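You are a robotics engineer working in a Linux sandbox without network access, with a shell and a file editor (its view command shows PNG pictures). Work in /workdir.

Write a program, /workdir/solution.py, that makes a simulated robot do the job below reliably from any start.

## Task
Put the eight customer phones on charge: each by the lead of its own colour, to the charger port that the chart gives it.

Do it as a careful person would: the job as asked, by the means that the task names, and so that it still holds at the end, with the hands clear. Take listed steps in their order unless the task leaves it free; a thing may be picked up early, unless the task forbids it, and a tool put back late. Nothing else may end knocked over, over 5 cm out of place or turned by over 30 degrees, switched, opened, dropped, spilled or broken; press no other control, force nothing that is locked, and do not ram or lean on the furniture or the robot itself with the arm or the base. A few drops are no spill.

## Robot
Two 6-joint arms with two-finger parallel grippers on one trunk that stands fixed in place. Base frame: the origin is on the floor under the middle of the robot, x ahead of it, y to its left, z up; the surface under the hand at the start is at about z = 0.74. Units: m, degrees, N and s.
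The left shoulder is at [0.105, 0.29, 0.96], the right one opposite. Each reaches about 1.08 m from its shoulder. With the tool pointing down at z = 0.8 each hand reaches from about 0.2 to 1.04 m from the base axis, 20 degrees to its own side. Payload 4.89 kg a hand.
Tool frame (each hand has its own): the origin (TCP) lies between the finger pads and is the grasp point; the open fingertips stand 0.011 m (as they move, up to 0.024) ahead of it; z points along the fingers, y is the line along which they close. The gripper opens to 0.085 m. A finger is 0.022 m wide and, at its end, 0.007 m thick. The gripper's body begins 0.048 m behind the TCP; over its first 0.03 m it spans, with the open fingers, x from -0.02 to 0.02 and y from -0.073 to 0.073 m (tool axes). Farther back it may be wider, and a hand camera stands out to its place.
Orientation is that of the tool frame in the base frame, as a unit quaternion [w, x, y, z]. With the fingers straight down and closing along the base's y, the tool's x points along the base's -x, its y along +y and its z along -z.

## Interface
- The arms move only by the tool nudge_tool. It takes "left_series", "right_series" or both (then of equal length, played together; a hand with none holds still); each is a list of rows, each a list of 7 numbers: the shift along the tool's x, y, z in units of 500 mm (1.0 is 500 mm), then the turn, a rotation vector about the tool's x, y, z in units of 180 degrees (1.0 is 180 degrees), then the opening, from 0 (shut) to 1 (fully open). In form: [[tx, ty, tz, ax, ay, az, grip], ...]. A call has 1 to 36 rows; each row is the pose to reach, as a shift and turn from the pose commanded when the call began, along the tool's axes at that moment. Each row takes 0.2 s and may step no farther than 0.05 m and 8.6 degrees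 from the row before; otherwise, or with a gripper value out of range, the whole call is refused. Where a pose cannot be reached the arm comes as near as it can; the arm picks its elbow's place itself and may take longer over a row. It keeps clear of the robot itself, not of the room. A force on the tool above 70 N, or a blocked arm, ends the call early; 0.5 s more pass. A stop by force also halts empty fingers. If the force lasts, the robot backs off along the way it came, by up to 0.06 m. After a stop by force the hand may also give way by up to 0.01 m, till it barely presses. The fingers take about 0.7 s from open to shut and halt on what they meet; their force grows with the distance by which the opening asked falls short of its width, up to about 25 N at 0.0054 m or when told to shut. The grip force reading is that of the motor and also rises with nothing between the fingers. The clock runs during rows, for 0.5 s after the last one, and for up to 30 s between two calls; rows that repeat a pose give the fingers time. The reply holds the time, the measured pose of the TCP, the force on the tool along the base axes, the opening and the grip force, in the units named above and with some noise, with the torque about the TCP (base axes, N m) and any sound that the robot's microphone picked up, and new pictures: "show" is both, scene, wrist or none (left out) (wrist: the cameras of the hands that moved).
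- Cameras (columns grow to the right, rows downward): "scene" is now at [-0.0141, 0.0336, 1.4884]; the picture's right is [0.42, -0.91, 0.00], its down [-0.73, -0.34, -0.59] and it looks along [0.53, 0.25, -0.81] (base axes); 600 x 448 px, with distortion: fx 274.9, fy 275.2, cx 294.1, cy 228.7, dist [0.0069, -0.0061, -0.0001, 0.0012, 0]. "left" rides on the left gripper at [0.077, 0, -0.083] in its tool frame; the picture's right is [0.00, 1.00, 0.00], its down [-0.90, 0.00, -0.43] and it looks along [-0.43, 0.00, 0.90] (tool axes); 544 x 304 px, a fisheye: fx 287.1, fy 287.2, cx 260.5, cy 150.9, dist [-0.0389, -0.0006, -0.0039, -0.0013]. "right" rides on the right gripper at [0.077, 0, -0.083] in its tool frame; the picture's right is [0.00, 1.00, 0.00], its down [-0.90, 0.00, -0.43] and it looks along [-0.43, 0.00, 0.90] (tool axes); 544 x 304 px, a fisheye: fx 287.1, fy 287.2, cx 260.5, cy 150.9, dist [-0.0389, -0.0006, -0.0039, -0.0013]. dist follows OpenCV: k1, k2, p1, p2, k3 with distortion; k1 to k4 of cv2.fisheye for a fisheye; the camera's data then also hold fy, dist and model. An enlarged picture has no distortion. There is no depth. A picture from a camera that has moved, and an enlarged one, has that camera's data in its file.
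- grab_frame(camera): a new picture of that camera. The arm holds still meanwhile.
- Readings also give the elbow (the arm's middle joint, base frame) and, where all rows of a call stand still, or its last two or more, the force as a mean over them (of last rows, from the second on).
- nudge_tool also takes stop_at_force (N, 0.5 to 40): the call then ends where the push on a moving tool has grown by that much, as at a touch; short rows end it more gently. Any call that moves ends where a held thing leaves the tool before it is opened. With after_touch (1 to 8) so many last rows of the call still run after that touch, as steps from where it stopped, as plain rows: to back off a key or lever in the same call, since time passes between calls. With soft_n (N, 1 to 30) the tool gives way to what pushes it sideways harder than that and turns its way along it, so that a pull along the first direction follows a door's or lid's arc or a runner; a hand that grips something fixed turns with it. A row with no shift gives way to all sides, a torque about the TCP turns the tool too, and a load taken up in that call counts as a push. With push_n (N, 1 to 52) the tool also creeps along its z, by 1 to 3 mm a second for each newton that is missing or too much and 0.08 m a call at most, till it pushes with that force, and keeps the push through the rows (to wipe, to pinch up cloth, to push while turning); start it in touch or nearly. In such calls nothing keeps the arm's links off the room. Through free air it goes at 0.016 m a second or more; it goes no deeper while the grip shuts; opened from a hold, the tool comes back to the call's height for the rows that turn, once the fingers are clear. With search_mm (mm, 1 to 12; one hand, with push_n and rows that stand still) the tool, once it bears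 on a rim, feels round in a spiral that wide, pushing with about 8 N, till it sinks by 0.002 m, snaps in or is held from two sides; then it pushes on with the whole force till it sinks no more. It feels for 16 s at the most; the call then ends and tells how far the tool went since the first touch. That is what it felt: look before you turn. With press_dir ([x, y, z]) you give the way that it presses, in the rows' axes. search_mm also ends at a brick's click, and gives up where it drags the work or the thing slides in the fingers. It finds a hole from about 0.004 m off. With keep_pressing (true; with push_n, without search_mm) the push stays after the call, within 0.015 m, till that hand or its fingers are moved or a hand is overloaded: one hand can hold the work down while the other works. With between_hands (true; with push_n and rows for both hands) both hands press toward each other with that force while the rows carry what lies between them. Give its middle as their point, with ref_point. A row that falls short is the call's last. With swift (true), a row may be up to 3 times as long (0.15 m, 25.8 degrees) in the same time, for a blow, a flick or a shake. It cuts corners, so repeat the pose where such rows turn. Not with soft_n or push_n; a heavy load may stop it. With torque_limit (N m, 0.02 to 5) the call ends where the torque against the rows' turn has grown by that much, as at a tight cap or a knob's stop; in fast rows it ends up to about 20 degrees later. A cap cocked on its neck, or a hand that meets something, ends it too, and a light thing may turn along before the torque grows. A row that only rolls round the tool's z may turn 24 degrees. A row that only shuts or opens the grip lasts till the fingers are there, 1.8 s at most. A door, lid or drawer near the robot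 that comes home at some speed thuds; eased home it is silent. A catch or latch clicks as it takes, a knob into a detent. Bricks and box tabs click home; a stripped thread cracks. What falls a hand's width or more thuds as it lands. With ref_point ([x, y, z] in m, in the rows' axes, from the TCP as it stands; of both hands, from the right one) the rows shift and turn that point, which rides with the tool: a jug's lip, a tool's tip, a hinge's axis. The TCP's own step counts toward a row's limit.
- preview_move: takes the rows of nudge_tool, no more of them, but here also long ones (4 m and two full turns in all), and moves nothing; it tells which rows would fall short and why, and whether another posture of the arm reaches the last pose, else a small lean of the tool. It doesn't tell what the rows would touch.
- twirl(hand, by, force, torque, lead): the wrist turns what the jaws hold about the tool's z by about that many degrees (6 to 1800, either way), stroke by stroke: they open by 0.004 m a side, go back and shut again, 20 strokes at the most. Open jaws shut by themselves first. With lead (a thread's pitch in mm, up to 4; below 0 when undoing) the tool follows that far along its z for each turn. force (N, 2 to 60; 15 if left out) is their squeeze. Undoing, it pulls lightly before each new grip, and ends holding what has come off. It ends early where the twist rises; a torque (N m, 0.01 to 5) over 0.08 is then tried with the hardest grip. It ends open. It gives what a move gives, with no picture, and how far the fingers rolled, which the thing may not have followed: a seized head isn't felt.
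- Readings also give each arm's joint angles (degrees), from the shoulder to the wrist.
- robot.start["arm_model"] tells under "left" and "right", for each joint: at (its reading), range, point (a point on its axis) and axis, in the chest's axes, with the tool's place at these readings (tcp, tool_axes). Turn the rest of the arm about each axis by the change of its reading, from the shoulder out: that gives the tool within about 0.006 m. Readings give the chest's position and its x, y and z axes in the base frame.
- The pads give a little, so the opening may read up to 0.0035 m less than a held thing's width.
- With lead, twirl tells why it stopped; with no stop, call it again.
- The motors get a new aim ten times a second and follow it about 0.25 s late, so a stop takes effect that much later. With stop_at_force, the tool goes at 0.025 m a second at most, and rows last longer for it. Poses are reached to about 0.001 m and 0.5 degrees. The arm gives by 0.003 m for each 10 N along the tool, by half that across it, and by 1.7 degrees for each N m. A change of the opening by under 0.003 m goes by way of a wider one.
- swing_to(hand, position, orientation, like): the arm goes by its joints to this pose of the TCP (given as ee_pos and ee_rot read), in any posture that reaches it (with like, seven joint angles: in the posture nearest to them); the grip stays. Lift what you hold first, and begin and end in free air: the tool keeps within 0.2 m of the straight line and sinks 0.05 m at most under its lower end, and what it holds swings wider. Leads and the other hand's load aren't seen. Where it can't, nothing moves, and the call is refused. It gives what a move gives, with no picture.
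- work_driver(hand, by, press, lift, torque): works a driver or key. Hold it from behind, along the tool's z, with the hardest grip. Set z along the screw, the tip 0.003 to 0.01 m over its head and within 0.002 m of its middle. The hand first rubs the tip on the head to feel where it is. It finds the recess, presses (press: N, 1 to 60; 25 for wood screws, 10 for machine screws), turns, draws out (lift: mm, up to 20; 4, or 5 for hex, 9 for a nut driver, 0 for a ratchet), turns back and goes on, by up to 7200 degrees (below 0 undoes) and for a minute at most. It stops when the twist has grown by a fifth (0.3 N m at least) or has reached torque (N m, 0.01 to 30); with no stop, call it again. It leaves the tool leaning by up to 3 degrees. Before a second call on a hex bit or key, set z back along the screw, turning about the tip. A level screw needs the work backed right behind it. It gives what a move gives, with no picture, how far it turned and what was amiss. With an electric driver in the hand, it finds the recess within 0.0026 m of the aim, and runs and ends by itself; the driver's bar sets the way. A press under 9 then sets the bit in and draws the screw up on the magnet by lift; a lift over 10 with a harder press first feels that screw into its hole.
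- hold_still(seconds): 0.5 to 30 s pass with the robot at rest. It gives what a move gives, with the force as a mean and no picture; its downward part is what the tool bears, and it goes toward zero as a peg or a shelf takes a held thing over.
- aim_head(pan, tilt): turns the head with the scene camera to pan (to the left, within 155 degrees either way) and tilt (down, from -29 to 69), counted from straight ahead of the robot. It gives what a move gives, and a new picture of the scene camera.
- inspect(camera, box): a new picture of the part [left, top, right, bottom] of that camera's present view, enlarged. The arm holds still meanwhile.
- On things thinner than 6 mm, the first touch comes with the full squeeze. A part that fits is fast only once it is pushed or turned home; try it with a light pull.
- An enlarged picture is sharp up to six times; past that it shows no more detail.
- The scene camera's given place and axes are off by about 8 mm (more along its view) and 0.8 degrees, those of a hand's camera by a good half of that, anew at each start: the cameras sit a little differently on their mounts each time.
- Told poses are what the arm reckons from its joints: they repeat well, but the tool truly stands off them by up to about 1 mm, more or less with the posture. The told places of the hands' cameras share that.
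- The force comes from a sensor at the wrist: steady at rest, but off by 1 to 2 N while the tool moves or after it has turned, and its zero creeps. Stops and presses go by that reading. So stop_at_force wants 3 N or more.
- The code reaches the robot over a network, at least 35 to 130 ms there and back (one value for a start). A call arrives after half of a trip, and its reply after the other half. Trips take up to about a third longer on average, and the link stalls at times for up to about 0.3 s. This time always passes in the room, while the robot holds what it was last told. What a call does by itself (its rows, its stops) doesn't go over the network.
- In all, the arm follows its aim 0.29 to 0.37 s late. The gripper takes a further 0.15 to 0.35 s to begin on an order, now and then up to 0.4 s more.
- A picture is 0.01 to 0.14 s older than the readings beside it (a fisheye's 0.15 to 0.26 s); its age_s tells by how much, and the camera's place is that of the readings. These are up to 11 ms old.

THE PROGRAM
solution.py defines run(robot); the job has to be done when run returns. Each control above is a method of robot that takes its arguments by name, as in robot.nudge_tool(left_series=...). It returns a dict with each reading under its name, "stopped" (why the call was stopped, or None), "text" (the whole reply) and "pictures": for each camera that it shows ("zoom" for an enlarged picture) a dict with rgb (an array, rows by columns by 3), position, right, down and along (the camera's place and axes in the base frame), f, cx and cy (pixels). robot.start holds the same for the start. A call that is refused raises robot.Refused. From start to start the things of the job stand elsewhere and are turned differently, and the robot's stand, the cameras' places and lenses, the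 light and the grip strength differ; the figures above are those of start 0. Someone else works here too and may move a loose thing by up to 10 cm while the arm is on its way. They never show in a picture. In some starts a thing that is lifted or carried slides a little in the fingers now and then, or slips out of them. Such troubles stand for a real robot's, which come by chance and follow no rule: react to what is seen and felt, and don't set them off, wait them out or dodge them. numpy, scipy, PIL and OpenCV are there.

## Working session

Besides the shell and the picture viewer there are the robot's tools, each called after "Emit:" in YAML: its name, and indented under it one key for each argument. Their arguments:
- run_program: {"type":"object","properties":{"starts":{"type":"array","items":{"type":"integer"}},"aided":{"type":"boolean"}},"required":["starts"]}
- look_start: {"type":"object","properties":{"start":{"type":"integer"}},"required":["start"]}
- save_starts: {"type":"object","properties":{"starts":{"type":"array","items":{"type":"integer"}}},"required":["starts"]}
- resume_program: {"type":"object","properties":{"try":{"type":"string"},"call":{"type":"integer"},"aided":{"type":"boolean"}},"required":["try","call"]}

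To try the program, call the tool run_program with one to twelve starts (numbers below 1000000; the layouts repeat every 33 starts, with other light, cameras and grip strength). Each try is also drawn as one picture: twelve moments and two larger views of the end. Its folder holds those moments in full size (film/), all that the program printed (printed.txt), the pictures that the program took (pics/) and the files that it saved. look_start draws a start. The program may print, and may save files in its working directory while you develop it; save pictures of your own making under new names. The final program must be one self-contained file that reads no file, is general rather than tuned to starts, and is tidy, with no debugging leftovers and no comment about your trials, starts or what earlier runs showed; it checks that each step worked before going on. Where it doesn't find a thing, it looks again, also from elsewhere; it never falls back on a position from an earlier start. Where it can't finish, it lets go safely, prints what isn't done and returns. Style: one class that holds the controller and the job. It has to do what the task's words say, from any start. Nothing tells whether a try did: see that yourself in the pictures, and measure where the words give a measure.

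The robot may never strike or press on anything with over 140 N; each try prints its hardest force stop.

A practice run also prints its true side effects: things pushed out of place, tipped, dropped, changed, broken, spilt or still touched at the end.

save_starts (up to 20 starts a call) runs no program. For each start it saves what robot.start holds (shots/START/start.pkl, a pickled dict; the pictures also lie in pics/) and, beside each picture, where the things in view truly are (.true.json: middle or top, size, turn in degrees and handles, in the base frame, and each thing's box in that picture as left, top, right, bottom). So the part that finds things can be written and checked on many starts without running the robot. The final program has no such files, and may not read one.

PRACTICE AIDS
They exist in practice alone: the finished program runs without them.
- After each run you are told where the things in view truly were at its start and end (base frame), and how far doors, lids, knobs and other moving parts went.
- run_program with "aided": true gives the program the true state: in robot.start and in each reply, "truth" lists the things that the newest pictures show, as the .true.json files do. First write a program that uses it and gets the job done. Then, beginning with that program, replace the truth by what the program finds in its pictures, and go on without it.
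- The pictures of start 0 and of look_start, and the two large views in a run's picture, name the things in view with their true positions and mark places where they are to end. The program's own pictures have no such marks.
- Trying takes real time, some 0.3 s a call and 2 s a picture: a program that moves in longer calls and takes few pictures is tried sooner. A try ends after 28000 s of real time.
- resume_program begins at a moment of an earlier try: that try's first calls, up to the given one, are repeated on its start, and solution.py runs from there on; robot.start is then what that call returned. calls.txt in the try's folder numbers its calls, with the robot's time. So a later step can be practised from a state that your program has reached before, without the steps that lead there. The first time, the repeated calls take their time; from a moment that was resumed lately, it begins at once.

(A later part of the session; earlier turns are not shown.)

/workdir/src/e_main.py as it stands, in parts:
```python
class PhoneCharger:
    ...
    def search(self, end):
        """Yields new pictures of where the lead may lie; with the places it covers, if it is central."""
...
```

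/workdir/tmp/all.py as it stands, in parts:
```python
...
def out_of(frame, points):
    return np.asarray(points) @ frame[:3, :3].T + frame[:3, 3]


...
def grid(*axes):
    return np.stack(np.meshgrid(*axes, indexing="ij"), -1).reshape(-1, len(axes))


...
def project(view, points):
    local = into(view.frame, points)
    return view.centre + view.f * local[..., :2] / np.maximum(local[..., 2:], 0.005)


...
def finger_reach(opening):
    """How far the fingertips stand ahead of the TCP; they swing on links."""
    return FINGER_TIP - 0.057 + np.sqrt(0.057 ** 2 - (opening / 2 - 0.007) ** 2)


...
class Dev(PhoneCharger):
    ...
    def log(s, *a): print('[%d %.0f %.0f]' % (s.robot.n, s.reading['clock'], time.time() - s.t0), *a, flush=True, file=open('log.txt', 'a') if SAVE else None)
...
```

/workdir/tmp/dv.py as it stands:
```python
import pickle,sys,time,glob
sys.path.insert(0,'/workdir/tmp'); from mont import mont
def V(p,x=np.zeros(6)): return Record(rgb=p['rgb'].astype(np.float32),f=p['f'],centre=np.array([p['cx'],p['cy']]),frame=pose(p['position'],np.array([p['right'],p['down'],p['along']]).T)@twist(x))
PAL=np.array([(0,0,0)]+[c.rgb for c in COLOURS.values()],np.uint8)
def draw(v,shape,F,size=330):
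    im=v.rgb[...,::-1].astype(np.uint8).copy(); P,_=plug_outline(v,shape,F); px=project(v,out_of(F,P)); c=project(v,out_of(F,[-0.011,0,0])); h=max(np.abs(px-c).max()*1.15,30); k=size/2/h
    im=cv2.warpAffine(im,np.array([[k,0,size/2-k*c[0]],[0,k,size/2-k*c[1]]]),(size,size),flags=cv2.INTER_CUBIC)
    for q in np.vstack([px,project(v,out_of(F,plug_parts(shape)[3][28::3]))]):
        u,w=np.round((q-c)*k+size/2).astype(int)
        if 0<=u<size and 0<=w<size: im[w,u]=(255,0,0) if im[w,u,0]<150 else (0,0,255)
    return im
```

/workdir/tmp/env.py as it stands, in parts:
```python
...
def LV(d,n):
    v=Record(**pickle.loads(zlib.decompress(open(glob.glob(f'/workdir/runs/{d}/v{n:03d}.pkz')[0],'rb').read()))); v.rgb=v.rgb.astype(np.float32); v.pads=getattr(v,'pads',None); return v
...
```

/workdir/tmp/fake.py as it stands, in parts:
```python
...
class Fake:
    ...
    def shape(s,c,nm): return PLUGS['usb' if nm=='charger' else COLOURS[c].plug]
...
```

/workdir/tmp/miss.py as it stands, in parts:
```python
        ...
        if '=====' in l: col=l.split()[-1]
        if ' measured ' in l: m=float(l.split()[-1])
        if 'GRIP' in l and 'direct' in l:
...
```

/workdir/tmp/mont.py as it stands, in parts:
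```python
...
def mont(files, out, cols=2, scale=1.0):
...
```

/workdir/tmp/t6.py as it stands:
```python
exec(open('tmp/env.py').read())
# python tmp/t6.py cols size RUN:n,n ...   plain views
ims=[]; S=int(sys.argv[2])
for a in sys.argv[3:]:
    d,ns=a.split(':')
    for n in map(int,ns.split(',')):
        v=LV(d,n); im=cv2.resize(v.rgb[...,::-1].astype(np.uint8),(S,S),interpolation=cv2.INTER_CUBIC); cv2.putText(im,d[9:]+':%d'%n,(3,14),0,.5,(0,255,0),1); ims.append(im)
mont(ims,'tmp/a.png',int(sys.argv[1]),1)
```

```bash
cd /workdir; sed -i "s/' measured ' in l/'] measured [' in l/" tmp/miss.py; python tmp/miss.py
```

```text
('flat', '0') 84 miss 7 calls [(2, 71), (3, 4), (4, 2)]
('flat', '45') 146 miss 11 calls [(2, 121), (3, 6), (4, 1), (5, 3), (6, 4)]
('flat', '90') 39 miss 4 calls [(2, 25), (3, 3), (6, 6), (9, 1)]
('orange', '0') 7 miss 0 calls [(2, 6), (3, 1)]
('orange', '45') 33 miss 0 calls [(2, 30), (3, 1), (4, 2)]
('orange', '90') 6 miss 0 calls [(2, 6)]
('pink', '0') 4 miss 1 calls [(2, 2), (3, 1)]
('pink', '45') 43 miss 4 calls [(2, 29), (3, 6), (5, 1), (6, 3)]
('pink', '90') 3 miss 1 calls [(2, 2)]
('purple', '0') 9 miss 0 calls [(2, 6), (3, 1), (5, 1), (7, 1)]
('purple', '45') 28 miss 2 calls [(2, 23), (3, 3)]
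('purple', '90') 16 miss 1 calls [(2, 10), (6, 4), (7, 1)]
('usb', '0') 404 miss 13 calls [(3, 353), (4, 32), (5, 6)]
('usb', '45') 5 miss 2 calls [(3, 2), (4, 1)]
('usb', '90') 1 miss 0 calls [(3, 1)]
015_start163 86 red slope 42 side 1 flaw 2.5 skew 11 w 0.0 meas 0.94 yaw 125 calls 9 hold v26 (-0.9 -1.4 -1.2 | 23.4 -0.9 -0.3) 0.85 0.95 n7
017_start193 270 green slope 42 side 1 flaw 2.5 skew -11 w 0.0 meas 0.93 yaw 79 calls 9 hold v66 (0.2 0.0 -1.8 | -0.3 -1.8 -0.4) 0.84 0.93 n9
018_start246 174 blue slope 58 side -1 flaw 0.2 skew -1 w 12.9 meas 0.89 yaw -81 calls 15 hold v42 (0.3 -1.1 1.7 | -1.0 -5.9 -5.1) 0.78 0.88 n21
021_start265 277 white slope 42 side 1 flaw 0.0 skew -5 w 12.8 meas 0.79 yaw 85 calls 7 hold v68 (0.0 0.0 0.0 | -0.0 0.0 0.0) 0.27 0.41 n25
021_start269 83 red slope 58 side -1 flaw 0.0 skew -11 w 12.8 meas 0.71 yaw -103 calls 9 hold v25 (4.1 0.0 0.1 | -1.4 -1.3 -0.1) 0.69 0.79 n25
021_start272 373 blue slope 58 side 1 flaw 2.3 skew 17 w 10.7 meas 0.91 yaw 115 calls 9 hold v94 (0.2 -2.5 0.2 | 9.8 0.0 -0.3) 0.55 0.79 n25
021_start272 652 green slope 42 side 1 flaw 0.0 skew -11 w 13.2 meas 0.95 yaw 78 calls 9 hold v160 (0.8 -2.3 -0.2 | -0.3 -0.3 -0.1) 0.60 0.80 n25
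015_start162 102 red slope 50 side 1 flaw 0.0 skew 36 w 9.9 meas 0.93 yaw 134 calls 7 hold v32 (-0.0 0.0 0.0 | -0.0 -0.0 -0.0) 0.10 0.38 n25
018_start240 234 green slope 42 side 1 flaw 0.0 skew -36 w 10.8 meas 0.9 yaw 47 calls 11 hold v56 (0.0 0.0 0.0 | 0.0 -0.0 -0.0) 0.55 0.58 n25
018_start246 324 yellow slope 35 side 1 flaw 0.4 skew 27 w 9.4 meas 0.94 yaw 42 calls 13 hold v76 (0.0 0.0 -1.8 | -0.2 -1.6 -0.1) 0.57 0.84 n21
018_start246 435 green slope 65 side 1 flaw 0.6 skew 44 w 10.9 meas 0.89 yaw 139 calls 11 hold v101 (0.0 -0.1 -1.9 | 2.7 -0.6 -0.4) 0.75 0.95 n9
021_start270 82 red slope 42 side 1 flaw 1.7 skew 50 w 10.8 meas 0.92 yaw 144 calls 9 hold v24 (0.1 -0.5 0.4 | 3.5 -0.9 0.3) 0.96 0.96 n3
021_start272 137 red slope 35 side 1 flaw 4.9 skew 27 w 10.7 meas 0.93 yaw 133 calls 9 hold v39 (0.0 0.0 -0.0 | 0.0 0.0 -0.0) 0.40 0.73 n25
021_start272 195 red slope 42 side 1 flaw 1.0 skew -43 w 10.7 meas 0.74 yaw 47 calls 9 hold v54 (0.0 -0.0 0.0 | 0.0 0.0 0.0) 0.55 0.71 n25
021_start272 245 red slope 72 side 1 flaw 0.0 skew -39 w 10.7 meas 0.8 yaw 34 calls 12 hold v65 (-1.0 -0.7 -0.7 | -19.6 1.6 -0.9) 0.60 0.75 n25
021_start272 418 blue slope 35 side 1 flaw 0.0 skew -50 w 10.7 meas 0.75 yaw 40 calls 7 hold v105 (0.0 0.0 0.0 | 0.0 -0.0 0.0) 0.37 0.63 n25
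021_start272 552 blue slope 72 side 1 flaw 0.0 skew 139 w 10.7 meas 0.81 yaw 27 calls 13 hold v139 (0.4 -0.4 3.6 | -1.2 0.7 -0.3) 0.58 0.75 n25
021_start272 737 green slope 35 side 1 flaw 0.0 skew 36 w 10.7 meas 0.85 yaw -46 calls 11 hold v181 (0.5 -3.7 0.3 | 2.1 -1.9 0.5) 0.47 0.76 n25
015_start137 139 blue slope 58 side 1 flaw 0.4 skew 83 w 8.4 meas 0.76 yaw -29 calls 11 hold v38 (-0.4 0.4 -0.4 | -22.9 1.8 2.2) 0.65 0.86 n25
017_start196 275 white slope 72 side 1 flaw 2.2 skew 110 w 8.4 meas 0.66 yaw 2 calls 11 hold v65 (0.5 -0.1 -0.1 | 2.0 0.9 1.2) 0.90 0.91 n3
018_start244 282 white slope 42 side 1 flaw 2.6 skew 68 w 8.6 meas 0.88 yaw -4 calls 11 hold v67 (-1.6 4.0 -0.2 | -3.5 0.0 -0.3) 0.84 0.88 n25
021_start268 333 white slope 58 side 1 flaw 0.0 skew 96 w 8.4 meas 0.81 yaw 3 calls 11 hold v82 (-0.4 4.5 0.4 | 0.3 -0.3 1.4) 0.71 0.85 n25
017_start169 487 pink slope 72 side 1 flaw 0.1 skew -3 w 13.2 meas 0.93 yaw 90 calls 7 hold v118 (-0.0 -0.7 -0.4 | 0.1 -1.4 -0.4) 0.92 0.92 n1
021_start265 439 pink slope 72 side 1 flaw 0.0 skew -42 w 10.8 meas 0.94 yaw 34 calls 12 hold v105 (0.4 -0.1 0.9 | -13.7 -3.5 -1.9) 0.67 0.76 n25
021_start268 528 pink slope 72 side 1 flaw 0.4 skew -38 w 8.4 meas 0.95 yaw 5 calls 11 hold v125 (0.0 0.0 0.0 | -45.0 -0.0 -0.0) 0.47 0.56 n25
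021_start282 410 pink slope 65 side 1 flaw 0.1 skew -43 w 8.7 meas 0.89 yaw 18 calls 15 hold v97 (0.4 1.9 -0.1 | -20.9 -1.5 0.6) 0.79 0.86 n25
021_start282 453 pink slope 42 side 1 flaw 1.7 skew -50 w 8.4 meas 0.75 yaw 23 calls 15 hold v107 (-0.3 0.1 0.5 | -17.3 -1.5 -1.1) 0.72 0.90 n3
015_start160 550 pink slope 42 side 1 flaw 0.0 skew 101 w 8.4 meas 0.66 yaw 7 calls 11 hold v139 (-0.6 3.6 0.4 | 5.9 0.1 -2.6) 0.64 0.80 n25
015_start162 399 purple slope 65 side 1 flaw 0.5 skew -49 w 8.4 meas 0.93 yaw 10 calls 15 hold v101 (0.0 -0.0 -0.0 | -32.5 0.0 -0.1) 0.70 0.76 n25
017_start166 381 purple slope 65 side 1 flaw 3.9 skew 64 w 8.3 meas 0.93 yaw -16 calls 11 hold v91 (0.7 -0.8 0.6 | 16.8 -1.2 -0.6) 0.64 0.92 n3
018_start246 562 purple slope 65 side 1 flaw 0.0 skew 89 w 8.6 meas 0.82 yaw 2 calls 11 hold v129 (-0.3 1.1 -0.3 | -0.5 -0.3 5.5) 0.73 0.82 n25
```

```bash
cd /workdir; cat src/c_plug.py | sed -n 1,200p; grep -l marks.pkl tmp/*.py; cat tmp/env.py
```

```text
def colour_table():
    """Sample tints, taken against the wood, with their labels: 0 for the background."""
    def light(rgb):
        return (np.array(rgb, float) / 255) ** 2.2

    wood, rows = light(WOOD), []
    for shade in (0.08, 0.15, 0.3, 0.5, 0.7, 1.0, 1.4):
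        grain = [(160, 112, 76), (138, 100, 76)] if shade <= 1 else []
        rows += [(0, shade * (light(rgb) + sheen)) for sheen in (0, 0.06)
                 for rgb in (WOOD, (160, 124, 78), *grain)]
    rows += [(0, light(np.array(cast) * grey)) for grey in (8, 20, 35, 55, 80, 105)
             for cast in ((1, 1, 1), (0.92, 1, 1.15), (1.15, 1, 0.88))]
    for label, (name, colour) in enumerate(COLOURS.items(), 1):
        fringe, *shares = (0.08, 0.3, 0.6, 1) if name == "white" else (0.25, 0.7, 1)
        rows += [(0, shade * (fringe * light(colour.rgb) + (1 - fringe) * wood)) for shade in (0.6, 1)]
        rows += [(label, shade * (share * light(colour.rgb) + (1 - share) * wood + sheen))
                 for shade, share, sheen in product((0.35, 0.5, 0.7, 1, 1.4), shares, (0, 0.05))]
        rows += [(label, light(rgb)) for rgb in GLOSS_AND_SHADE.get(name, ())]
    tints = tint(255 * np.array([value for _, value in rows]) ** (1 / 2.2)) - tint(WOOD)
    cells = grid(*[np.arange(-TINT_CELLS, TINT_CELLS) + 0.5] * 3) * TINT_STEP
    nearest = cKDTree(tints * [1, 1, 0.5]).query(cells * [1, 1, 0.5])[1]
    return np.array([label for label, _ in rows], np.uint8)[nearest].reshape((2 * TINT_CELLS,) * 3)


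TINT_CELLS, TINT_STEP = 40, np.array([0.04, 0.04, 0.06])


def label_colours(view, table):
    """For each pixel the number of its lead colour, from 1, or 0."""
    overexposed = np.float32(view.rgb > 250)
    tints = tint(cv2.GaussianBlur(view.rgb + 15 * overexposed, (0, 0), 0.8))
    wood, desk = tint(WOOD), ~view.hidden | (view.hidden.mean() > 0.95)
    for reach in (0.3, 0.2, 0.15):
        like = desk & (np.linalg.norm(tints[..., :2] - wood[:2], axis=-1) < reach)
        like &= tints[..., 2] > np.percentile(tints[desk, 2], 75) - 0.7
        if like.mean() < 0.02:
            return np.zeros(like.shape, np.uint8)
        wood = np.median(tints[like], 0)
    small = cv2.resize(np.dstack([(tints - wood) * like[..., None], like]).astype(np.float32),
                       (32, 32), interpolation=cv2.INTER_AREA)
    small = cv2.GaussianBlur(small, (0, 0), 2.5)
    tints -= wood + cv2.resize(small[..., :3] / (small[..., 3:] + 0.01), like.shape[::-1])
    cells = np.clip(np.floor(tints / TINT_STEP) + TINT_CELLS, 0, 2 * TINT_CELLS - 1).astype(int)
    return cv2.medianBlur(table[cells[..., 0], cells[..., 1], cells[..., 2]], 3)


def colour_mask(view, label, point):
    """1 where the picture shows that colour, with soft edges at the scale of the point."""
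    per_mm = pixels_per_mm(view, point)
    kernel = cv2.getStructuringElement(cv2.MORPH_ELLIPSE, (2 * round(1.2 * per_mm) + 1,) * 2)
    mask = cv2.morphologyEx((view.labels == label).astype(np.uint8), cv2.MORPH_CLOSE, kernel)
    mask = np.where(view.hidden, 0.4, mask * (view.labels > 0))
    return cv2.GaussianBlur(mask.astype(np.float32), (0, 0), 0.6 * per_mm)


def ring(x, width, thick, corner):
    """Points round a rounded rectangle that stands across the plug at x."""
    angle = np.radians(np.arange(0, 360, 90)[:, None] + np.linspace(0.01, 89.99, 7)).ravel()
    cos, sin = np.cos(angle), np.sin(angle)
    return np.stack([np.full_like(cos, x), np.sign(cos) * (width / 2 - corner) + corner * cos,
                     np.sign(sin) * (thick / 2 - corner) + corner * sin], -1)


def plug_parts(shape):
    """The corner points of the body, the sleeve, the first bit of cable and the metal tip."""
    def rod(*stations):
        return np.vstack([ring(x, 2 * r, 2 * r, r) for x, r in stations])

    bevel, end = 0.5 * MM, -shape.length - SLEEVE.length
    body = np.vstack([ring(x, shape.width - 2 * cut, shape.thick - 2 * cut, shape.round - cut)
                      for x, cut in ((0, bevel), (-bevel, 0),
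                                     (bevel - shape.length, 0), (-shape.length, bevel))])
    return (body, rod((-shape.length, SLEEVE.wide), (end, SLEEVE.narrow)),
            rod((end + MM, CABLE.width), (end - 8 * MM, CABLE.width)),
            np.vstack([ring(*section) for section in shape.tip]))


def about_middle(frames, shape, six):
    """Plug poses shifted along their own axes and turned about the middle of the body."""
    return frames @ pose([-shape.length / 2, 0, 0]) @ twist(six) @ pose([shape.length / 2, 0, 0])


def plug_outline(view, shape, frame):
    """Points of the plug (own frame) on its outline, and outward normals in pixels.

    The shiny tip counts only where the view is of a held plug, whose flanks the pads hide.
    """
    parts = plug_parts(shape)
    pixels = [project(view, out_of(frame, part)).astype(np.float32) for part in parts]
    hulls = [cv2.convexHull(part, returnPoints=False)[:, 0] for part in pixels]
    eye = into(frame, view.frame[:3, 3])
    per_mm = pixels_per_mm(view, frame[:3, 3])
    hiding = [(0, (1, 2, 3) if eye[0] > 0 else (1, 2)), (1, (0, 2)), (3, (0,))]
    points, normals = [], []
    for own, others in hiding if view.pads else hiding[:2]:
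        loop = np.append(hulls[own], hulls[own][0])
        sides = np.diff(pixels[own][loop], axis=0)
        run = np.append(0, np.cumsum(np.linalg.norm(sides, axis=1)))
        marks = np.arange(0.01, run[-1], 0.7 * per_mm)
        spots = np.stack([np.interp(marks, run, c) for c in parts[own][loop].T], -1)
        free = np.array([all(cv2.pointPolygonTest(pixels[k][hulls[k]], tuple(p), True) < -0.4 * per_mm
                             for k in others) for p in project(view, out_of(frame, spots))])
        if view.pads and own == 0:
            free &= abs(into(view.pads.tool, out_of(frame, spots))[:, 1]) < view.pads.gap / 2 - 1.2 * MM
        points.append(spots[free])
        normals.append(unit(sides[np.searchsorted(run, marks[free]) - 1][:, ::-1] * [1, -1]))
    return np.vstack(points), np.vstack(normals)


def plug_likeness(views, masks, shape, frames):
    """How well plug poses match the masks of its colour: 1 at best."""
    score, place, axis = 0.0, frames[:, :3, 3], frames[:, :3, 0]
    for view, mask in zip(views, masks):
        rim = max(1.1, 2.2 / pixels_per_mm(view, place[0])) * MM
        sight = unit(place - view.frame[:3, 3])
        across = unit(np.cross(axis, sight))

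        def reach(way):
            return (abs((way * frames[:, :3, 1]).sum(1)) * (shape.width / 2 - shape.round)
                    + abs((way * frames[:, :3, 2]).sum(1)) * (shape.thick / 2 - shape.round)
                    + shape.round)

        half, slant = reach(across), np.minimum(abs((axis * sight).sum(1)), 0.9)
        end = (reach(np.cross(axis, across)) * slant + rim) / np.sqrt(1 - slant ** 2)
        rear, zero = -shape.length, 0 * half
        stations = np.linspace(-MM, rear + MM, 5)
        inner = [(x + zero, s * (half - MM)) for x in stations for s in (-1, -0.5, 0.5, 1)]
        inner += [(rear - x * MM + zero, zero) for x in (3, 5, 7, 9, 11)]
        outer = [(x + zero, s * (half + rim)) for x in stations for s in (-1, 1)]
        outer += [(end + shape.pale * shape.tip[-1, 0], s * half) for s in (-0.6, -0.2, 0.2, 0.6)]
        outer += [(end + MM, s * (half - 0.5 * MM)) for s in (-1, 1)]
        outer += [(rear - end - x * MM, s * (SLEEVE.wide + rim) + zero)
                  for x in (0, 1.5, 4) for s in (-1, 1)]
        for sign, spots in ((1, inner), (-1, outer)):
            points = np.array([place + x[:, None] * axis + y[:, None] * across for x, y in spots])
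            score = score + sign * sample(mask, project(view, points)).mean(0)
    return score / len(views)


def search_plug(views, masks, shape, guess, spread, random):
    """The best matching pose near a guess; spread is along and about the plug's own axes."""
    best, body = guess[None], plug_parts(shape)[0][::3]
    for scale in (1.0, 0.7, 0.5, 0.35, 0.25, 0.17, 0.1, 0.05):
        tries = np.vstack([best, about_middle(best[random.integers(len(best), size=1200)], shape,
                                              random.normal(size=(1200, 6)) * spread * scale)])
        lowest = carried(tries, body)[..., 2].min(1)
        score = (plug_likeness(views, masks, shape, tries) - 0.25 * tries[:, 2, 0] ** 2
                 - np.maximum(-30 * (lowest + MM), np.minimum(4 * abs(lowest), 0.06)))
        best = tries[np.argsort(-score)[:25]]
    return best[0], score.max()


def spot_plugs(view, label, shape, random):
    """The likeliest poses of such a plug on the desk, each with its likeness."""
    middle = on_level(view, np.array(view.labels.shape[::-1]) / 2, 0.0)
    mask, per_mm = colour_mask(view, label, middle), pixels_per_mm(view, middle)
    depth = cv2.distanceTransform((mask > 0.5).astype(np.uint8), cv2.DIST_L2, 5) / per_mm
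    pixels = np.argwhere((depth > 3) & (depth > cv2.dilate(depth, np.ones((5, 5))) - 0.7))[:, ::-1]
    if not len(pixels):
        return []
    places = on_level(view, random.permutation(pixels)[:300], 5 * MM)
    rots = turned(np.arange(0, 360, 15)[:, None], 0, np.array([0, 90])).reshape(-1, 3, 3)
    frames = (pose(places[:, None], rots) @ pose([shape.length / 2, 0, 0])).reshape(-1, 4, 4)
    score, found = plug_likeness([view], [mask], shape, frames), []
    while len(found) < 3 and score.max() > 0.4:
        plug, likeness = search_plug([view], [mask], shape, frames[score.argmax()],
                                     np.array([2 * MM, MM, MM, 0.1, 0.07, 0.07]), random)
        yaw, _, roll = Rotation.from_matrix(plug[:3, :3]).as_euler("ZYX", degrees=True)
        middle = on_level(view, project(view, out_of(plug, [-shape.length / 2, 0, 0])), 5 * MM)
        found.append((likeness, pose(middle, turned(yaw, 0, 90 * round(roll / 90)))
                      @ pose([shape.length / 2, 0, 0])))
        for spot in (places[score.argmax() // len(rots)], middle):
            score[np.repeat(np.linalg.norm(places - spot, axis=1), len(rots)) < 0.016] = 0
    return found


def trace_lead(view, label):
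    """The places on the desk that the largest patch of this colour covers; none if it is small."""
    mask = cv2.morphologyEx((view.labels == label).astype(np.uint8), cv2.MORPH_OPEN, np.ones((2, 2)))
    patches = cv2.connectedComponents(cv2.dilate(mask, np.ones((15, 15))))[1] * mask
    largest = 1 + np.bincount(patches.ravel(), minlength=2)[1:].argmax()
    places = on_level(view, np.argwhere(patches == largest)[:, ::-1], CABLE.round)
    if len(places) and len(places) > 200 * pixels_per_mm(view, places[0]) ** 2:
        return places
    return places[:0]


def straight_stretches(places, random):
    """Poses, as of plugs, of straight bits of cable; first single strands that are near a plug."""
    tree, found = cKDTree(places), []
    plug = places[tree.query_ball_point(places, 6 * MM, return_length=True).argmax()]
    for place in random.permutation(places)[:60]:
        near = places[tree.query_ball_point(place, 0.014)]
        _, spread, axes = np.linalg.svd((near - near.mean(0)) / np.sqrt(len(near)), False)
        if spread[0] > 7 * MM and spread[1] < 3 * MM and np.linalg.norm(place - plug) > 0.04:
            frame = pose(near.mean(0), turned(bearing_of(axes[0]))) @ pose([CABLE.length / 2, 0, 0])
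            found.append(((spread[1] > 2.1 * MM) + np.linalg.norm(place - plug), frame))
    return [frame for _, frame in sorted(found, key=lambda stretch: stretch[0])]


tmp/all.py
tmp/env.py
tmp/t10.py
tmp/t11.py
tmp/t12.py
tmp/t13.py
tmp/t2.py
tmp/t23.py
import glob,sys,pickle,zlib,time
exec(compile(''.join(open(f).read() for f in sorted(glob.glob('/workdir/src/[a-y]_*.py'))),'/workdir/tmp/all.py','exec'))
exec(open('/workdir/tmp/dv.py').read())
np.set_printoptions(suppress=True,linewidth=200)
def LV(d,n):
    v=Record(**pickle.loads(zlib.decompress(open(glob.glob(f'/workdir/runs/{d}/v{n:03d}.pkz')[0],'rb').read()))); v.rgb=v.rgb.astype(np.float32); v.pads=getattr(v,'pads',None); return v
def E(F): return '(%.1f %.1f %.1f | %.0f %.0f %.0f)' % (*F[:3, 3] * 1000, *(Rotation.from_matrix(F[:3, :3] @ turned(0, 0.001)).as_euler('ZYX', degrees=True)))
def BGR(v,t=''):
    im=v.rgb[...,::-1].astype(np.uint8).copy(); cv2.putText(im,str(t),(5,22),0,.8,(0,255,0),2); return im

def D(A, B): G = np.linalg.inv(A) @ B; return '(%.1f %.1f %.1f | %.1f %.1f %.1f)' % (*G[:3, 3] * 1000, *np.degrees(Rotation.from_matrix(G[:3, :3]).as_rotvec()))
def JOBFOR(n):
    exec(open('/workdir/tmp/fake.py').read(),globals())
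    f=Fake(n); j=PhoneCharger(f); j.station=dict.fromkeys(j.station,f.S)
    for h in HANDS: f.T[h]=pose(PARKED[h],FINGERS_DOWN)
    j.reading=f.reply(); j.read_job(); return f,j
def WHY(j,hand,F,opening):
    q=j.joints(hand,F)
    if not ((q>JOINT_LOW)&(q<JOINT_HIGH)).all(): return 'J'+''.join(str(i+1) for i in range(6) if not JOINT_LOW[i]<q[i]<JOINT_HIGH[i])
    b=tool_balls(opening); t=out_of(F,b[:,:3]); a,r=arm_balls(hand,q); a=into(j.station[hand],a)[:18]
    P=np.vstack([t,a]); R=np.r_[b[:12,3],b[12:,3]+2*MM,r[:18]+.01]; names=['pad']*12+['fing']*10+['body']*6+['cam']*2+['conn']*2+['wrist']*8+['fore']*7+['elbow']*3
    boxes=dict(desk=[DESK],wall=WALLS[:1],back=WALLS[1:],charger=[CHARGER],rack=[RACK],chart=CHART,feet=FURNITURE[-4:-2],other=FURNITURE[-2:],phones=j.phones()); out=[]
    for k,bx in boxes.items():
        d=box_distance(P,bx)-R
        if k=='desk': d[:12]=1
        if d.min()<0: out.append('%s/%s%.0f'%(names[d.argmin()],k,d.min()*1000))
    return ','.join(out) or 'ok%.0f'%(j.room(hand,F[None],opening)[0][0]*1000)
import re
def JOBRUN(d,upto=None):
    f,j=JOBFOR(0); L=open(f'/workdir/runs/{d}/log.txt').read()
    a=[float(x) for x in re.search(r'calibrated left \(([^)]*)\)',L).group(1).replace('|','').split()]
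    S=pose(np.array(a[:3])/1000,turned(a[5])); j.station=dict.fromkeys(j.station,S)
    for e in j.ends:
        if (e.colour,e.name)==upto: break
        e.seated=upto and Record()
    return j,e
def HELD(d,n):
    M=pickle.load(open(f'/workdir/runs/{d}/marks.pkl','rb')); m=[m for m in M if n in m[0]][-1]; v=LV(d,n); return np.linalg.inv(v.tool)@m[2],v.width
```

```bash
cd /workdir; grep -h -e calibrated runs/021_*/log.txt | grep left | cut -c1-200; grep adjust runs/021_start272/log.txt; grep 'hold v' runs/021_start272/log.txt | cut -c1-100
```

```text
[25 43 74] calibrated left (628.4 203.8 741.0 | 0.0 0.0 -0.0) (2.3 4.8 -6.9 | -0.1 0.1 -0.0)
[25 44 75] calibrated left (527.9 203.9 739.9 | 0.0 0.0 -0.3) (1.6 8.8 7.2 | -0.3 0.3 0.4)
[27 44 80] calibrated left (528.9 203.0 739.6 | 0.0 0.0 0.1) (-5.1 4.0 1.4 | 0.0 -0.1 -0.3)
[25 43 75] calibrated left (678.7 254.2 740.3 | 0.0 0.0 0.4) (1.6 -0.2 -1.3 | -0.3 -0.2 -0.4)
[25 43 78] calibrated left (527.6 304.6 740.2 | 0.0 0.0 -0.1) (-0.7 -1.6 7.5 | 0.5 -0.4 0.1)
[25 41 71] calibrated left (528.7 304.4 740.4 | 0.0 0.0 0.1) (-2.5 -2.0 9.2 | -0.2 0.2 0.1)
[25 38 70] calibrated left (627.7 254.0 741.4 | 0.0 0.0 0.3) (2.3 3.5 -0.4 | 0.1 0.5 -0.7)
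[29 50 83] calibrated left (629.1 303.8 739.7 | 0.0 0.0 0.2) (-1.6 4.0 -6.3 | 0.0 -0.2 0.0)
[27 48 81] calibrated left (679.2 306.2 741.8 | 0.0 0.0 0.1) (3.1 8.2 3.1 | 0.5 0.5 0.0)
[27 50 85] calibrated left (528.7 303.9 740.1 | 0.0 0.0 0.1) (-1.2 3.3 -3.4 | -0.1 -0.2 0.2)
[25 48 79] calibrated left (627.9 354.3 739.7 | 0.0 0.0 0.0) (-2.1 2.6 -3.0 | -0.0 -0.2 -0.4)
[25 43 74] calibrated left (527.4 253.8 740.5 | 0.0 0.0 -0.0) (2.0 2.9 1.8 | 0.1 -0.2 0.3)
[6 14 27]  adjust [8] 0.01 (680.7 298.5 746.2 | 0.0 0.0 0.1) (-0.0 0.0 0.0 | -0.0 -0.1 -0.0)
[10 20 38]  adjust [8, 5] 0.01 (675.4 303.8 744.5 | 0.0 0.0 0.2) (-3.4 4.6 3.2 | -0.2 -0.2 -0.1)
[12 23 43]  adjust [8, 5, 4] 0.02 (677.9 304.1 740.3 | 0.0 0.0 0.1) (-3.9 1.6 6.8 | -0.2 -0.2 -0.0)
[14 26 49]  adjust [8, 5, 4, 6] 0.03 (677.9 303.9 740.2 | 0.0 0.0 0.3) (-4.0 1.1 6.8 | -0.3 -0.2 -0.2)
[16 30 54]  adjust [8, 5, 4, 6, 4] 0.04 (677.2 303.9 741.1 | 0.0 0.0 0.2) (-3.4 1.8 5.9 | -0.3 -0.2 -0.1)
[19 40 66]  adjust [8] 0.01 (672.6 303.6 742.2 | 0.0 0.0 0.0) (-0.0 0.0 0.0 | 0.1 0.3 0.1)
[21 43 70]  adjust [8, 4] 0.01 (677.9 302.0 741.6 | 0.0 0.0 0.0) (-0.3 4.5 2.0 | -0.0 0.3 0.1)
[23 45 74]  adjust [8, 4, 4] 0.02 (677.6 304.0 739.8 | 0.0 0.0 -0.3) (1.9 4.2 3.4 | 0.1 0.2 0.4)
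[25 47 77]  adjust [8, 4, 4, 4] 0.07 (677.9 304.3 740.1 | 0.0 0.0 0.1) (2.4 4.5 3.2 | 0.1 0.3 0.0)
[27 48 81]  adjust [8, 4, 4, 4, 6] 0.12 (679.2 306.2 741.8 | 0.0 0.0 0.1) (3.1 8.2 3.1 | 0.5 0.5 0.0)
[63 113 191] hold v24 (-0.8 -1.8 0.6 | 0.4 -3.1 1.3) 0.57 0.79 n21
[128 217 382] hold v39 (0.0 0.0 -0.0 | 0.0 0.0 -0.0) 0.40 0.73 n25
[142 248 459] hold v42 (0.0 0.0 -0.0 | 0.0 0.0 -0.0) 0.46 0.60 n25
[186 327 609] hold v54 (0.0 -0.0 0.0 | 0.0 0.0 0.0) 0.55 0.71 n25
[200 359 678] hold v57 (0.0 -0.0 0.0 | 0.0 0.0 0.0) 0.33 0.52 n25
[233 408 756] hold v65 (-1.0 -0.7 -0.7 | -19.6 1.6 -0.9) 0.60 0.75 n25
[250 458 861] hold v68 (-1.5 -3.3 -0.0 | -4.1 -1.6 1.4) 0.50 0.78 n25
[269 488 912] hold v73 (-0.6 -2.4 0.3 | -0.4 -0.4 0.3) 0.48 0.77 n21
[301 557 1025] hold v79 (-0.9 -2.4 0.2 | 1.1 -1.6 -0.7) 0.53 0.81 n21
[364 664 1188] hold v94 (0.2 -2.5 0.2 | 9.8 0.0 -0.3) 0.55 0.79 n25
[378 696 1254] hold v97 (-0.0 0.0 0.0 | 18.2 0.0 -0.0) 0.25 0.51 n25
[411 751 1333] hold v105 (0.0 0.0 0.0 | 0.0 -0.0 0.0) 0.37 0.63 n25
[423 774 1381] hold v108 (0.0 0.0 0.0 | 0.0 -0.0 0.0) 0.39 0.63 n25
[465 854 1513] hold v119 (-0.0 0.0 0.0 | 0.0 0.0 -0.0) 0.42 0.67 n21
[539 997 1762] hold v139 (0.4 -0.4 3.6 | -1.2 0.7 -0.3) 0.58 0.75 n25
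[557 1048 1885] hold v142 (0.0 0.0 0.0 | -0.0 0.0 0.0) 0.39 0.48 n25
[587 1107 1994] hold v148 (-0.0 0.0 0.0 | 0.0 0.0 0.0) 0.40 0.67 n21
[606 1139 2057] hold v152 (-0.4 -0.5 -2.3 | 0.4 -0.2 -0.1) 0.55 0.85 n21
[623 1173 2108] hold v156 (-0.1 -2.0 -0.4 | 2.3 1.0 0.6) 0.39 0.75 n25
[643 1223 2191] hold v160 (0.8 -2.3 -0.2 | -0.3 -0.3 -0.1) 0.60 0.80 n25
[657 1255 2245] hold v163 (0.0 -0.0 0.0 | 0.0 0.0 -0.0) 0.42 0.50 n25
[705 1352 2372] hold v177 (0.0 0.0 0.0 | 0.0 0.0 -0.0) 0.57 0.74 n21
[725 1404 2483] hold v181 (0.5 -3.7 0.3 | 2.1 -1.9 0.5) 0.47 0.76 n25
[742 1457 2600] hold v184 (-0.8 0.1 -0.1 | 26.3 0.6 0.7) 0.69 0.79 n25
```

```bash
cd /workdir; for d in runs/01[578]_* runs/021_*; do echo -n "${d#runs/} "; grep -B1 'calibrated' $d/log.txt | grep adjust | sed -E 's/.*adjust (\[[^]]*\]) ([0-9.]+).*/\2/' | tr '\n' ' '; python - $d <<'EOF'
import sys,re,numpy as np
L=[l for l in open(sys.argv[1]+'/log.txt') if ' hold v' in l]
A=np.array([[float(x) for x in re.search(r'\((.*)\) (\S+) (\S+)',l).expand(r'\1 \2 \3').replace('|','').split()] for l in L])
print(np.median(A[:,6]).round(2),np.median(A[:,7]).round(2),end='; ')
EOF
done; echo; grep -n "def find_lamps" -A75 src/b_vis.py; sh tmp/lg3.sh 021_start272 17 27 | cut -c1-150
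```

```text
015_start132 0.04 0.03 0.93 0.94; 015_start137 0.05 0.06 0.91 0.93; 015_start138 0.04 0.07 0.97 0.97; 015_start140 0.06 0.05 0.92 0.93; 015_start148 0.06 0.03 0.92 0.94; 015_start154 0.06 0.03 0.9 0.94; 015_start156 0.05 0.04 0.89 0.91; 015_start157 0.04 0.07 0.93 0.94; 015_start160 0.05 0.02 0.86 0.91; 015_start162 0.04 0.05 0.89 0.89; 015_start163 0.03 0.05 0.94 0.95; 015_start164 0.06 0.04 0.9 0.91; 017_start166 0.05 0.04 0.87 0.91; 017_start169 0.03 0.03 0.86 0.88; 017_start172 0.03 0.06 0.94 0.94; 017_start175 0.03 0.04 0.93 0.93; 017_start176 0.03 0.05 0.94 0.96; 017_start177 0.02 0.04 0.93 0.94; 017_start179 0.03 0.08 0.94 0.94; 017_start183 0.05 0.02 0.92 0.94; 017_start192 0.06 0.03 0.95 0.95; 017_start193 0.05 0.05 0.91 0.91; 017_start196 0.08 0.03 0.92 0.95; 017_start223 0.05 0.06 0.9 0.91; 018_start183 0.07 0.02 0.93 0.94; 018_start223 0.15 0.04 0.88 0.93; 018_start233 0.05 0.04 0.94 0.94; 018_start234 0.13 0.07 0.92 0.94; 018_start240 0.04 0.05 0.9 0.92; 018_start244 0.02 0.05 0.92 0.93; 018_start246 0.04 0.05 0.75 0.88; 018_start248 0.05 0.05 0.94 0.94; 018_start251 0.03 0.05 0.87 0.91; 018_start252 0.08 0.05 0.91 0.92; 018_start257 0.02 0.03 0.91 0.93; 018_start260 0.04 0.05 0.9 0.92; 021_start233 0.04 0.02 0.92 0.93; 021_start257 0.06 0.04 0.92 0.93; 021_start264 0.05 0.04 0.92 0.93; 021_start265 0.03 0.05 0.85 0.91; 021_start268 0.06 0.09 0.77 0.89; 021_start269 0.03 0.05 0.84 0.9; 021_start270 0.03 0.05 0.81 0.89; 021_start271 0.05 0.06 0.94 0.95; 021_start272 0.04 0.12 0.48 0.74; 021_start274 0.12 0.06 0.94 0.94; 021_start276 0.05 0.11 0.95 0.95; 021_start282 0.06 0.06 0.88 0.91; 
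115:def find_lamps(view, height):
116-    """The pixels of all small bright green dots."""
117-    size = view.f * 0.0028 / np.linalg.norm(
118-        on_level(view, np.array(view.rgb.shape[1::-1]) / 2, height) - view.frame[:3, 3])
119-    reach = int(max(5, size * 1.2))
120-    smooth = cv2.GaussianBlur(view.rgb, (0, 0), reach / 5)
121-    green = smooth[..., 1] - (smooth[..., 0] + smooth[..., 2]) / 2
122-    kernel = np.ones((2 * reach + 1,) * 2, np.uint8)
123-    dots = cv2.morphologyEx(green, cv2.MORPH_TOPHAT, kernel)
124-    found = []
125-    for row, col in zip(*np.nonzero((dots == cv2.dilate(dots, kernel)) & (dots > 12) & (green > 8))):
126-        patch = dots[max(row - reach, 0):row + reach + 1, max(col - reach, 0):col + reach + 1]
127-        if patch.shape != kernel.shape:
128-            continue
129-        patch = np.clip(patch - 0.4 * dots[row, col], 0, None)
130-        if not (patch[[0, -1]].any() or patch[:, [0, -1]].any()):
131-            found.append(np.array(ndimage.center_of_mass(patch))[::-1] + [col - reach, row - reach])
132-    return np.array(found).reshape(-1, 2)
133-
134-
135-def match_lamp_row(view, pixels, rough):
136-    """The station's pose from a picture that shows all eight lamps, or None."""
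137-    points = on_level(view, pixels, rough[2, 3] + LAMPS[0, 2])
138-    for first, last in product(points, points):
139-        row = first - last
140-        if abs(np.linalg.norm(row) - 0.21) < 0.012 and unit(row) @ rough[:3, 1] > 0.9:
141-            if cKDTree(points).query(np.linspace(first, last, 8))[0].max() < 0.003:
142-                rot = spin(2, np.arctan2(-row[0], row[1]))
143-                return pose((first + last) / 2 - rot @ LAMPS.mean(0), rot)
144-    return None
145-
146-
147-def match_lamps(view, pixels, station):
148-    """The lamps that lie near the found dots, and these dots."""
149-    gap, nearest = cKDTree(LAMPS).query(
150-        into(station, on_level(view, pixels, station[2, 3] + LAMPS[0, 2])))
151-    return LAMPS[nearest[gap < 0.012]], pixels[gap < 0.012]
152-
153-
154-def adjust(sightings, station):
155-    """The station's pose and the camera's offset on its mount that best explain the lamps."""
156-    def solution(x):
157-        return station @ pose(x[:3] * MM, turned(x[3])), twist(x[4:] * np.repeat([0.003, 0.005], 3))
158-
159-    def misses(x):
160-        place, mount = solution(x)
161-        return np.concatenate([0.1 * x[4:]] + [
162-            (project(Record(f=view.f, centre=view.centre, frame=view.told @ mount),
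163-                     out_of(place, lamps)) - pixels).ravel()
164-            / pixels_per_mm(view, out_of(station, lamps.mean(0)))
165-            for view, lamps, pixels in sightings])
166-
167-    fit = least_squares(misses, np.zeros(10), loss="soft_l1", f_scale=0.3)
168-    return *solution(fit.x), np.median(abs(fit.fun[6:]))
169-
170-
17 37 mv r 33 (-255.8 -664.1 458.9 | 0 -0 0) err [ 3.6 -1.1 0. ] F [ 0.5 -0.7 -0.8] w 85.3 
18 40 mv l 12 (11.8 -6.5 320.4 | -14 11 -5) err [-0.1 -0.2 -0.4] F [-0.8 0.4 -0.3] w 85.3 
20 43 mv l 8 (0.3 81.0 127.5 | 18 -27 -13) err [-0.1 -0.2 -0. ] F [-1.1 0. -0.6] w 85.3 
22 45 mv l 6 (26.8 -3.0 149.7 | 19 -20 19) err [-0.5 -0.5 0.4] F [ 0.4 0.4 -1.1] w 85.3 
24 47 mv l 5 (42.8 64.7 180.7 | 20 2 6) err [-0.4 0. -0. ] F [ 0.5 0.5 -0.3] w 85.3 
26 48 mv l 5 (28.8 91.3 138.0 | 11 1 -21) err [-0.3 -0.1 0.1] F [-0.7 -0.4 0.5] w 85.3 
27 48 calibrated left (679.2 306.2 741.8 | 0.0 0.0 0.1) (3.1 8.2 3.1 | 0.5 0.5 0.0)
```

```bash
cd /workdir; python tmp/t6.py 5 300 021_start272:9,10,11,12,13
```

```text
(no output)
```

View /workdir/tmp/a.png

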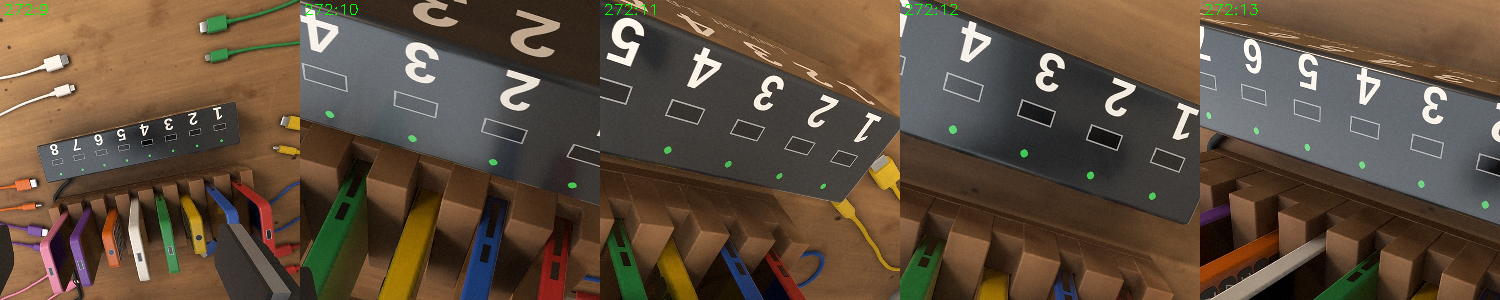

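```bash
cd /workdir; for d in 021_start272 021_start268 018_start246 021_start276 021_start274 021_start233; do echo -n "$d "; cat $(ls runs/$d/pics/*zoom.json | sed -n 8,13p) | grep -o '"age_s": [0-9.]*' | cut -d' ' -f2 | tr '\n' ' '; echo; done; ls runs/021_start272/pics | head -5; sed -n 1,40p src/b_vis.py; sed -n 200,290p src/c_plug.py
```

```text
021_start272 0.167 0.209 0.197 0.203 0.209 0.214 
021_start268 0.202 0.214 0.193 0.204 0.193 0.188 
018_start246 0.182 0.2 0.208 0.18 0.196 0.201 
021_start276 0.231 0.219 0.24 0.215 0.213 0.221 
021_start274 0.179 0.238 0.243 0.213 0.229 0.214 
021_start233 0.194 0.205 0.207 0.207 0.205 0.198 
000_left.json
000_left.png
000_right.json
000_right.png
000_scene.json
# ---------------------------------------------------------------- pictures

def project(view, points):
    local = into(view.frame, points)
    return view.centre + view.f * local[..., :2] / np.maximum(local[..., 2:], 0.005)


def on_level(view, pixels, height):
    """Where the rays through these pixels meet a level plane."""
    flat = (np.asarray(pixels, float) - view.centre) / view.f
    rays = np.concatenate([flat, np.ones_like(flat[..., :1])], -1) @ view.frame[:3, :3].T
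    return view.frame[:3, 3] + rays * (height - view.frame[2, 3]) / np.minimum(rays[..., 2:], -0.01)


def pixels_per_mm(view, point):
    return view.f * MM / max(into(view.frame, point)[2], 0.03)


def sample(image, pixels, outside=0.0):
    """The image's values at pixel positions of any shape."""
    flat = np.asarray(pixels, np.float32).reshape(-1, 2)
    padded = np.resize(flat, (len(flat) // 512 + 1, 512, 2))
    values = cv2.remap(image, padded, None, cv2.INTER_LINEAR, borderValue=(outside,) * 4)
    return values.reshape(-1, *image.shape[2:])[:len(flat)].reshape(
        np.shape(pixels)[:-1] + image.shape[2:])


def in_picture(view, pixels, margin=2):
    size = np.array(view.rgb.shape[1::-1])
    return ((pixels > margin) & (pixels < size - 1 - margin)).all(-1)


def tint(rgb):
    """Logarithmic colour: red against green, blue against green, and brightness."""
    log = np.log(np.asarray(rgb, np.float32) + 8)
    return np.stack([log[..., 0] - log[..., 1], log[..., 2] - log[..., 1], log.mean(-1)], -1)


def find_station(view):
    """The station's rough pose: a grey box on bare wood with a row of gaudy phones behind."""

def edge_offsets(view, pixels, normals, reach):
    """For each outline point, how far out the nearest strong edge lies and how strong it is."""
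    steps = np.arange(-reach - 2, reach + 2.1, 0.5)
    along = normals[:, ::-1] * [1, -1]
    lines = pixels[:, None] + steps[:, None] * normals[:, None]
    profile = sum(sample(view.rgb, lines + s * along[:, None]) for s in (-1.5, 0, 1.5)) / 3
    slope = ndimage.gaussian_filter1d(profile, 1.8, axis=1, order=1)
    grey = slope.mean(-1, keepdims=True)
    strength = np.linalg.norm(grey + 2 * (slope - grey), axis=-1)
    peaks = (strength[:, 1:-1] >= strength[:, :-2]) & (strength[:, 1:-1] > strength[:, 2:])
    pick = 1 + (peaks * np.sqrt(strength[:, 1:-1]) * np.exp(-(steps[1:-1] / reach) ** 2)).argmax(1)
    before, at, after = (strength[np.arange(len(pick)), pick + k] for k in (-1, 0, 1))
    fine = np.clip((after - before) / np.maximum(2 * at - before - after, 1e-6) / 2, -1, 1)
    return steps[pick] + 0.5 * fine, at * peaks.any(1)


def fit_plug(views, shape, guess, spread, reaches=(1.5, 0.9, 0.5, 0.35)):
    """Draws the plug's outline onto the edges. Gives the pose and the share that lies on one."""
    def placed(six):
        return about_middle(guess, shape, six[:6] * spread)

    def misses(unknowns):
        frame, slack = placed(unknowns), 0.12 * unknowns[6:].reshape(-1, 2)
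        return np.concatenate([
            (((project(view, out_of(frame, points)) - edge) / per_mm + shift) * normals).sum(1)
            for view, shift, (points, edge, normals, per_mm) in zip(views, slack, seen)])

    eye = np.eye(6 + 2 * len(views))
    unknowns = 0 * eye[0]
    for reach in reaches:
        seen, weights, frame = [], [], placed(unknowns)
        for view in views:
            points, normals = plug_outline(view, shape, frame)
            pixels = project(view, out_of(frame, points))
            per_mm = pixels_per_mm(view, frame[:3, 3])
            offset, strength = edge_offsets(view, pixels, normals, max(reach * per_mm, 2.0))
            seen.append((points, pixels + offset[:, None] * normals, normals, per_mm))
            weights.append(np.minimum(strength / 4, 1) * in_picture(view, pixels, reach * per_mm + 3))
        weights = np.concatenate(weights)
        for _ in range(4):
            miss = misses(unknowns)
            slopes = np.stack([misses(unknowns + 0.01 * e) - miss for e in eye], 1) / 0.01
            trust = slopes.T * weights / (1 + (miss / (0.2 * reach)) ** 2) / 0.15 ** 2
            unknowns = unknowns - np.linalg.solve(trust @ slopes + eye, trust @ miss + unknowns)
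    return placed(unknowns), np.mean(np.exp(-(misses(unknowns) / 0.2) ** 2) * (weights > 0.3))


def measure_plug(views, label, shape, guess, random):
    """The pose of a plug that lies near the guess, and the share of its outline that is seen."""
    masks = [colour_mask(view, label, guess[:3, 3]) for view in views]
    spread = np.array([5 * MM, 5 * MM, 5 * MM, 0.5, 0.2, 0.25])
    rough, likeness = max(
        (search_plug(views, masks, shape, about_middle(guess, shape, [0, 0, 0, 0, 0, turn]),
                     spread * wider, random) for turn, wider in ((0, 1), (0, 2.5), (np.pi, 1.5))),
        key=lambda found: found[1])
    if likeness < 0.5:
        return rough, 0.0
    return max((fit_plug(views, shape, rough @ pose(rot=turned(roll=roll)), spread)
                for roll in (0, -25, 25, -50, 50, 90)), key=lambda found: found[1])


def spot_socket(view, place, shape):
    """A phone's socket near this place: an even patch in an even case. None if it is hidden."""
    _, length, width, corner = shape.tip[0]
    hole, case = (np.vstack([ring(0, length + more, width + more, max(corner + more / 2, 0))
                             for more in sizes])[:, [1, 2, 0]]
                  for sizes in ((-2 * MM, -0.5 * MM), (3.2 * MM, 4 * MM)))
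    places = place + grid(np.arange(-10, 10.1, 0.25), np.arange(-5, 5.1, 0.25), [0]) * MM
    tints = tint(cv2.GaussianBlur(view.rgb, (0, 0), 0.25 * pixels_per_mm(view, place)))
    inner, outer = (sample(tints, project(view, places[:, None] + part)) for part in (hole, case))
    uneven = sum(np.linalg.norm(part - part.mean(1, keepdims=True), axis=-1).mean(1)
                 for part in (inner, outer))
    score = np.linalg.norm(inner.mean(1) - outer.mean(1), axis=-1) - 2 * uneven
    return places[score > 0.93 * score.max()].mean(0) if score.max() > 0.15 else None


def standing_share(view, end):
    """How much of the place of a seated plug shows the lead's colour, its phone left aside."""
    heights, known = (3, 12), np.ones(view.colours.shape, np.float32)
    if end.name == "phone":
        phone = box_at(end.socket, COLOURS[end.colour].half, 7 * MM, 0.1, 0)
        heights, known = (10, 25), known * ~hidden_pixels(view, [box_corners(phone)])
    across = unit(np.cross(end.socket - view.frame[:3, 3], UP))
    points = end.socket + MM * grid(np.linspace(-2.5, 2.5, 5), np.linspace(*heights, 8)) @ [across, UP]
    pixels = project(view, points + np.arange(-4, 5)[:, None, None] * MM * across)
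    return np.max(sample(known * (view.colours == end.label), pixels).mean(1)
                  / np.maximum(sample(known, pixels).mean(1), 0.55))
```

View /workdir/start0/pics/000_left.png

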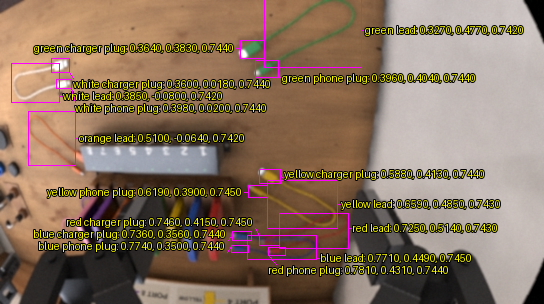

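```bash
cd /workdir; cat > tmp/f1.py <<'EOF'
exec(open('tmp/env.py').read())
ims=[]
for d in sys.argv[1:]:
    L=open(f'runs/{d}/log.txt').read()
    ns=[int(m) for m in re.findall(r'measured \[(?:\d+, )*(\d+)\]',L)]
    for n in ns[1:3]:
        v=LV(d,n); S=2; im=cv2.resize((255*(v.rgb[...,::-1]/255)**.6).astype(np.uint8),None,fx=S,fy=S,interpolation=cv2.INTER_CUBIC)
        z=finger_reach(v.width)
        for s in(-1,1):
            P=grid([-.011,.011],[s*v.width/2,s*(v.width/2+.0075)],[z,z-.02])
            for p in project(v,out_of(v.tool,P)): cv2.circle(im,tuple(((p+.5)*S).astype(int)),4,(0,255,0),-1)
        h=im.shape[0]; im=cv2.resize(im[h*3//10:],(760,532)); cv2.putText(im,d+':%d w%.1f'%(n,v.width*1000),(3,14),0,.5,(0,255,0),1); ims.append(im)
mont(ims,'tmp/a.png',2,1)
EOF
python tmp/f1.py 021_start272 021_start276
```

```text
(no output)
```

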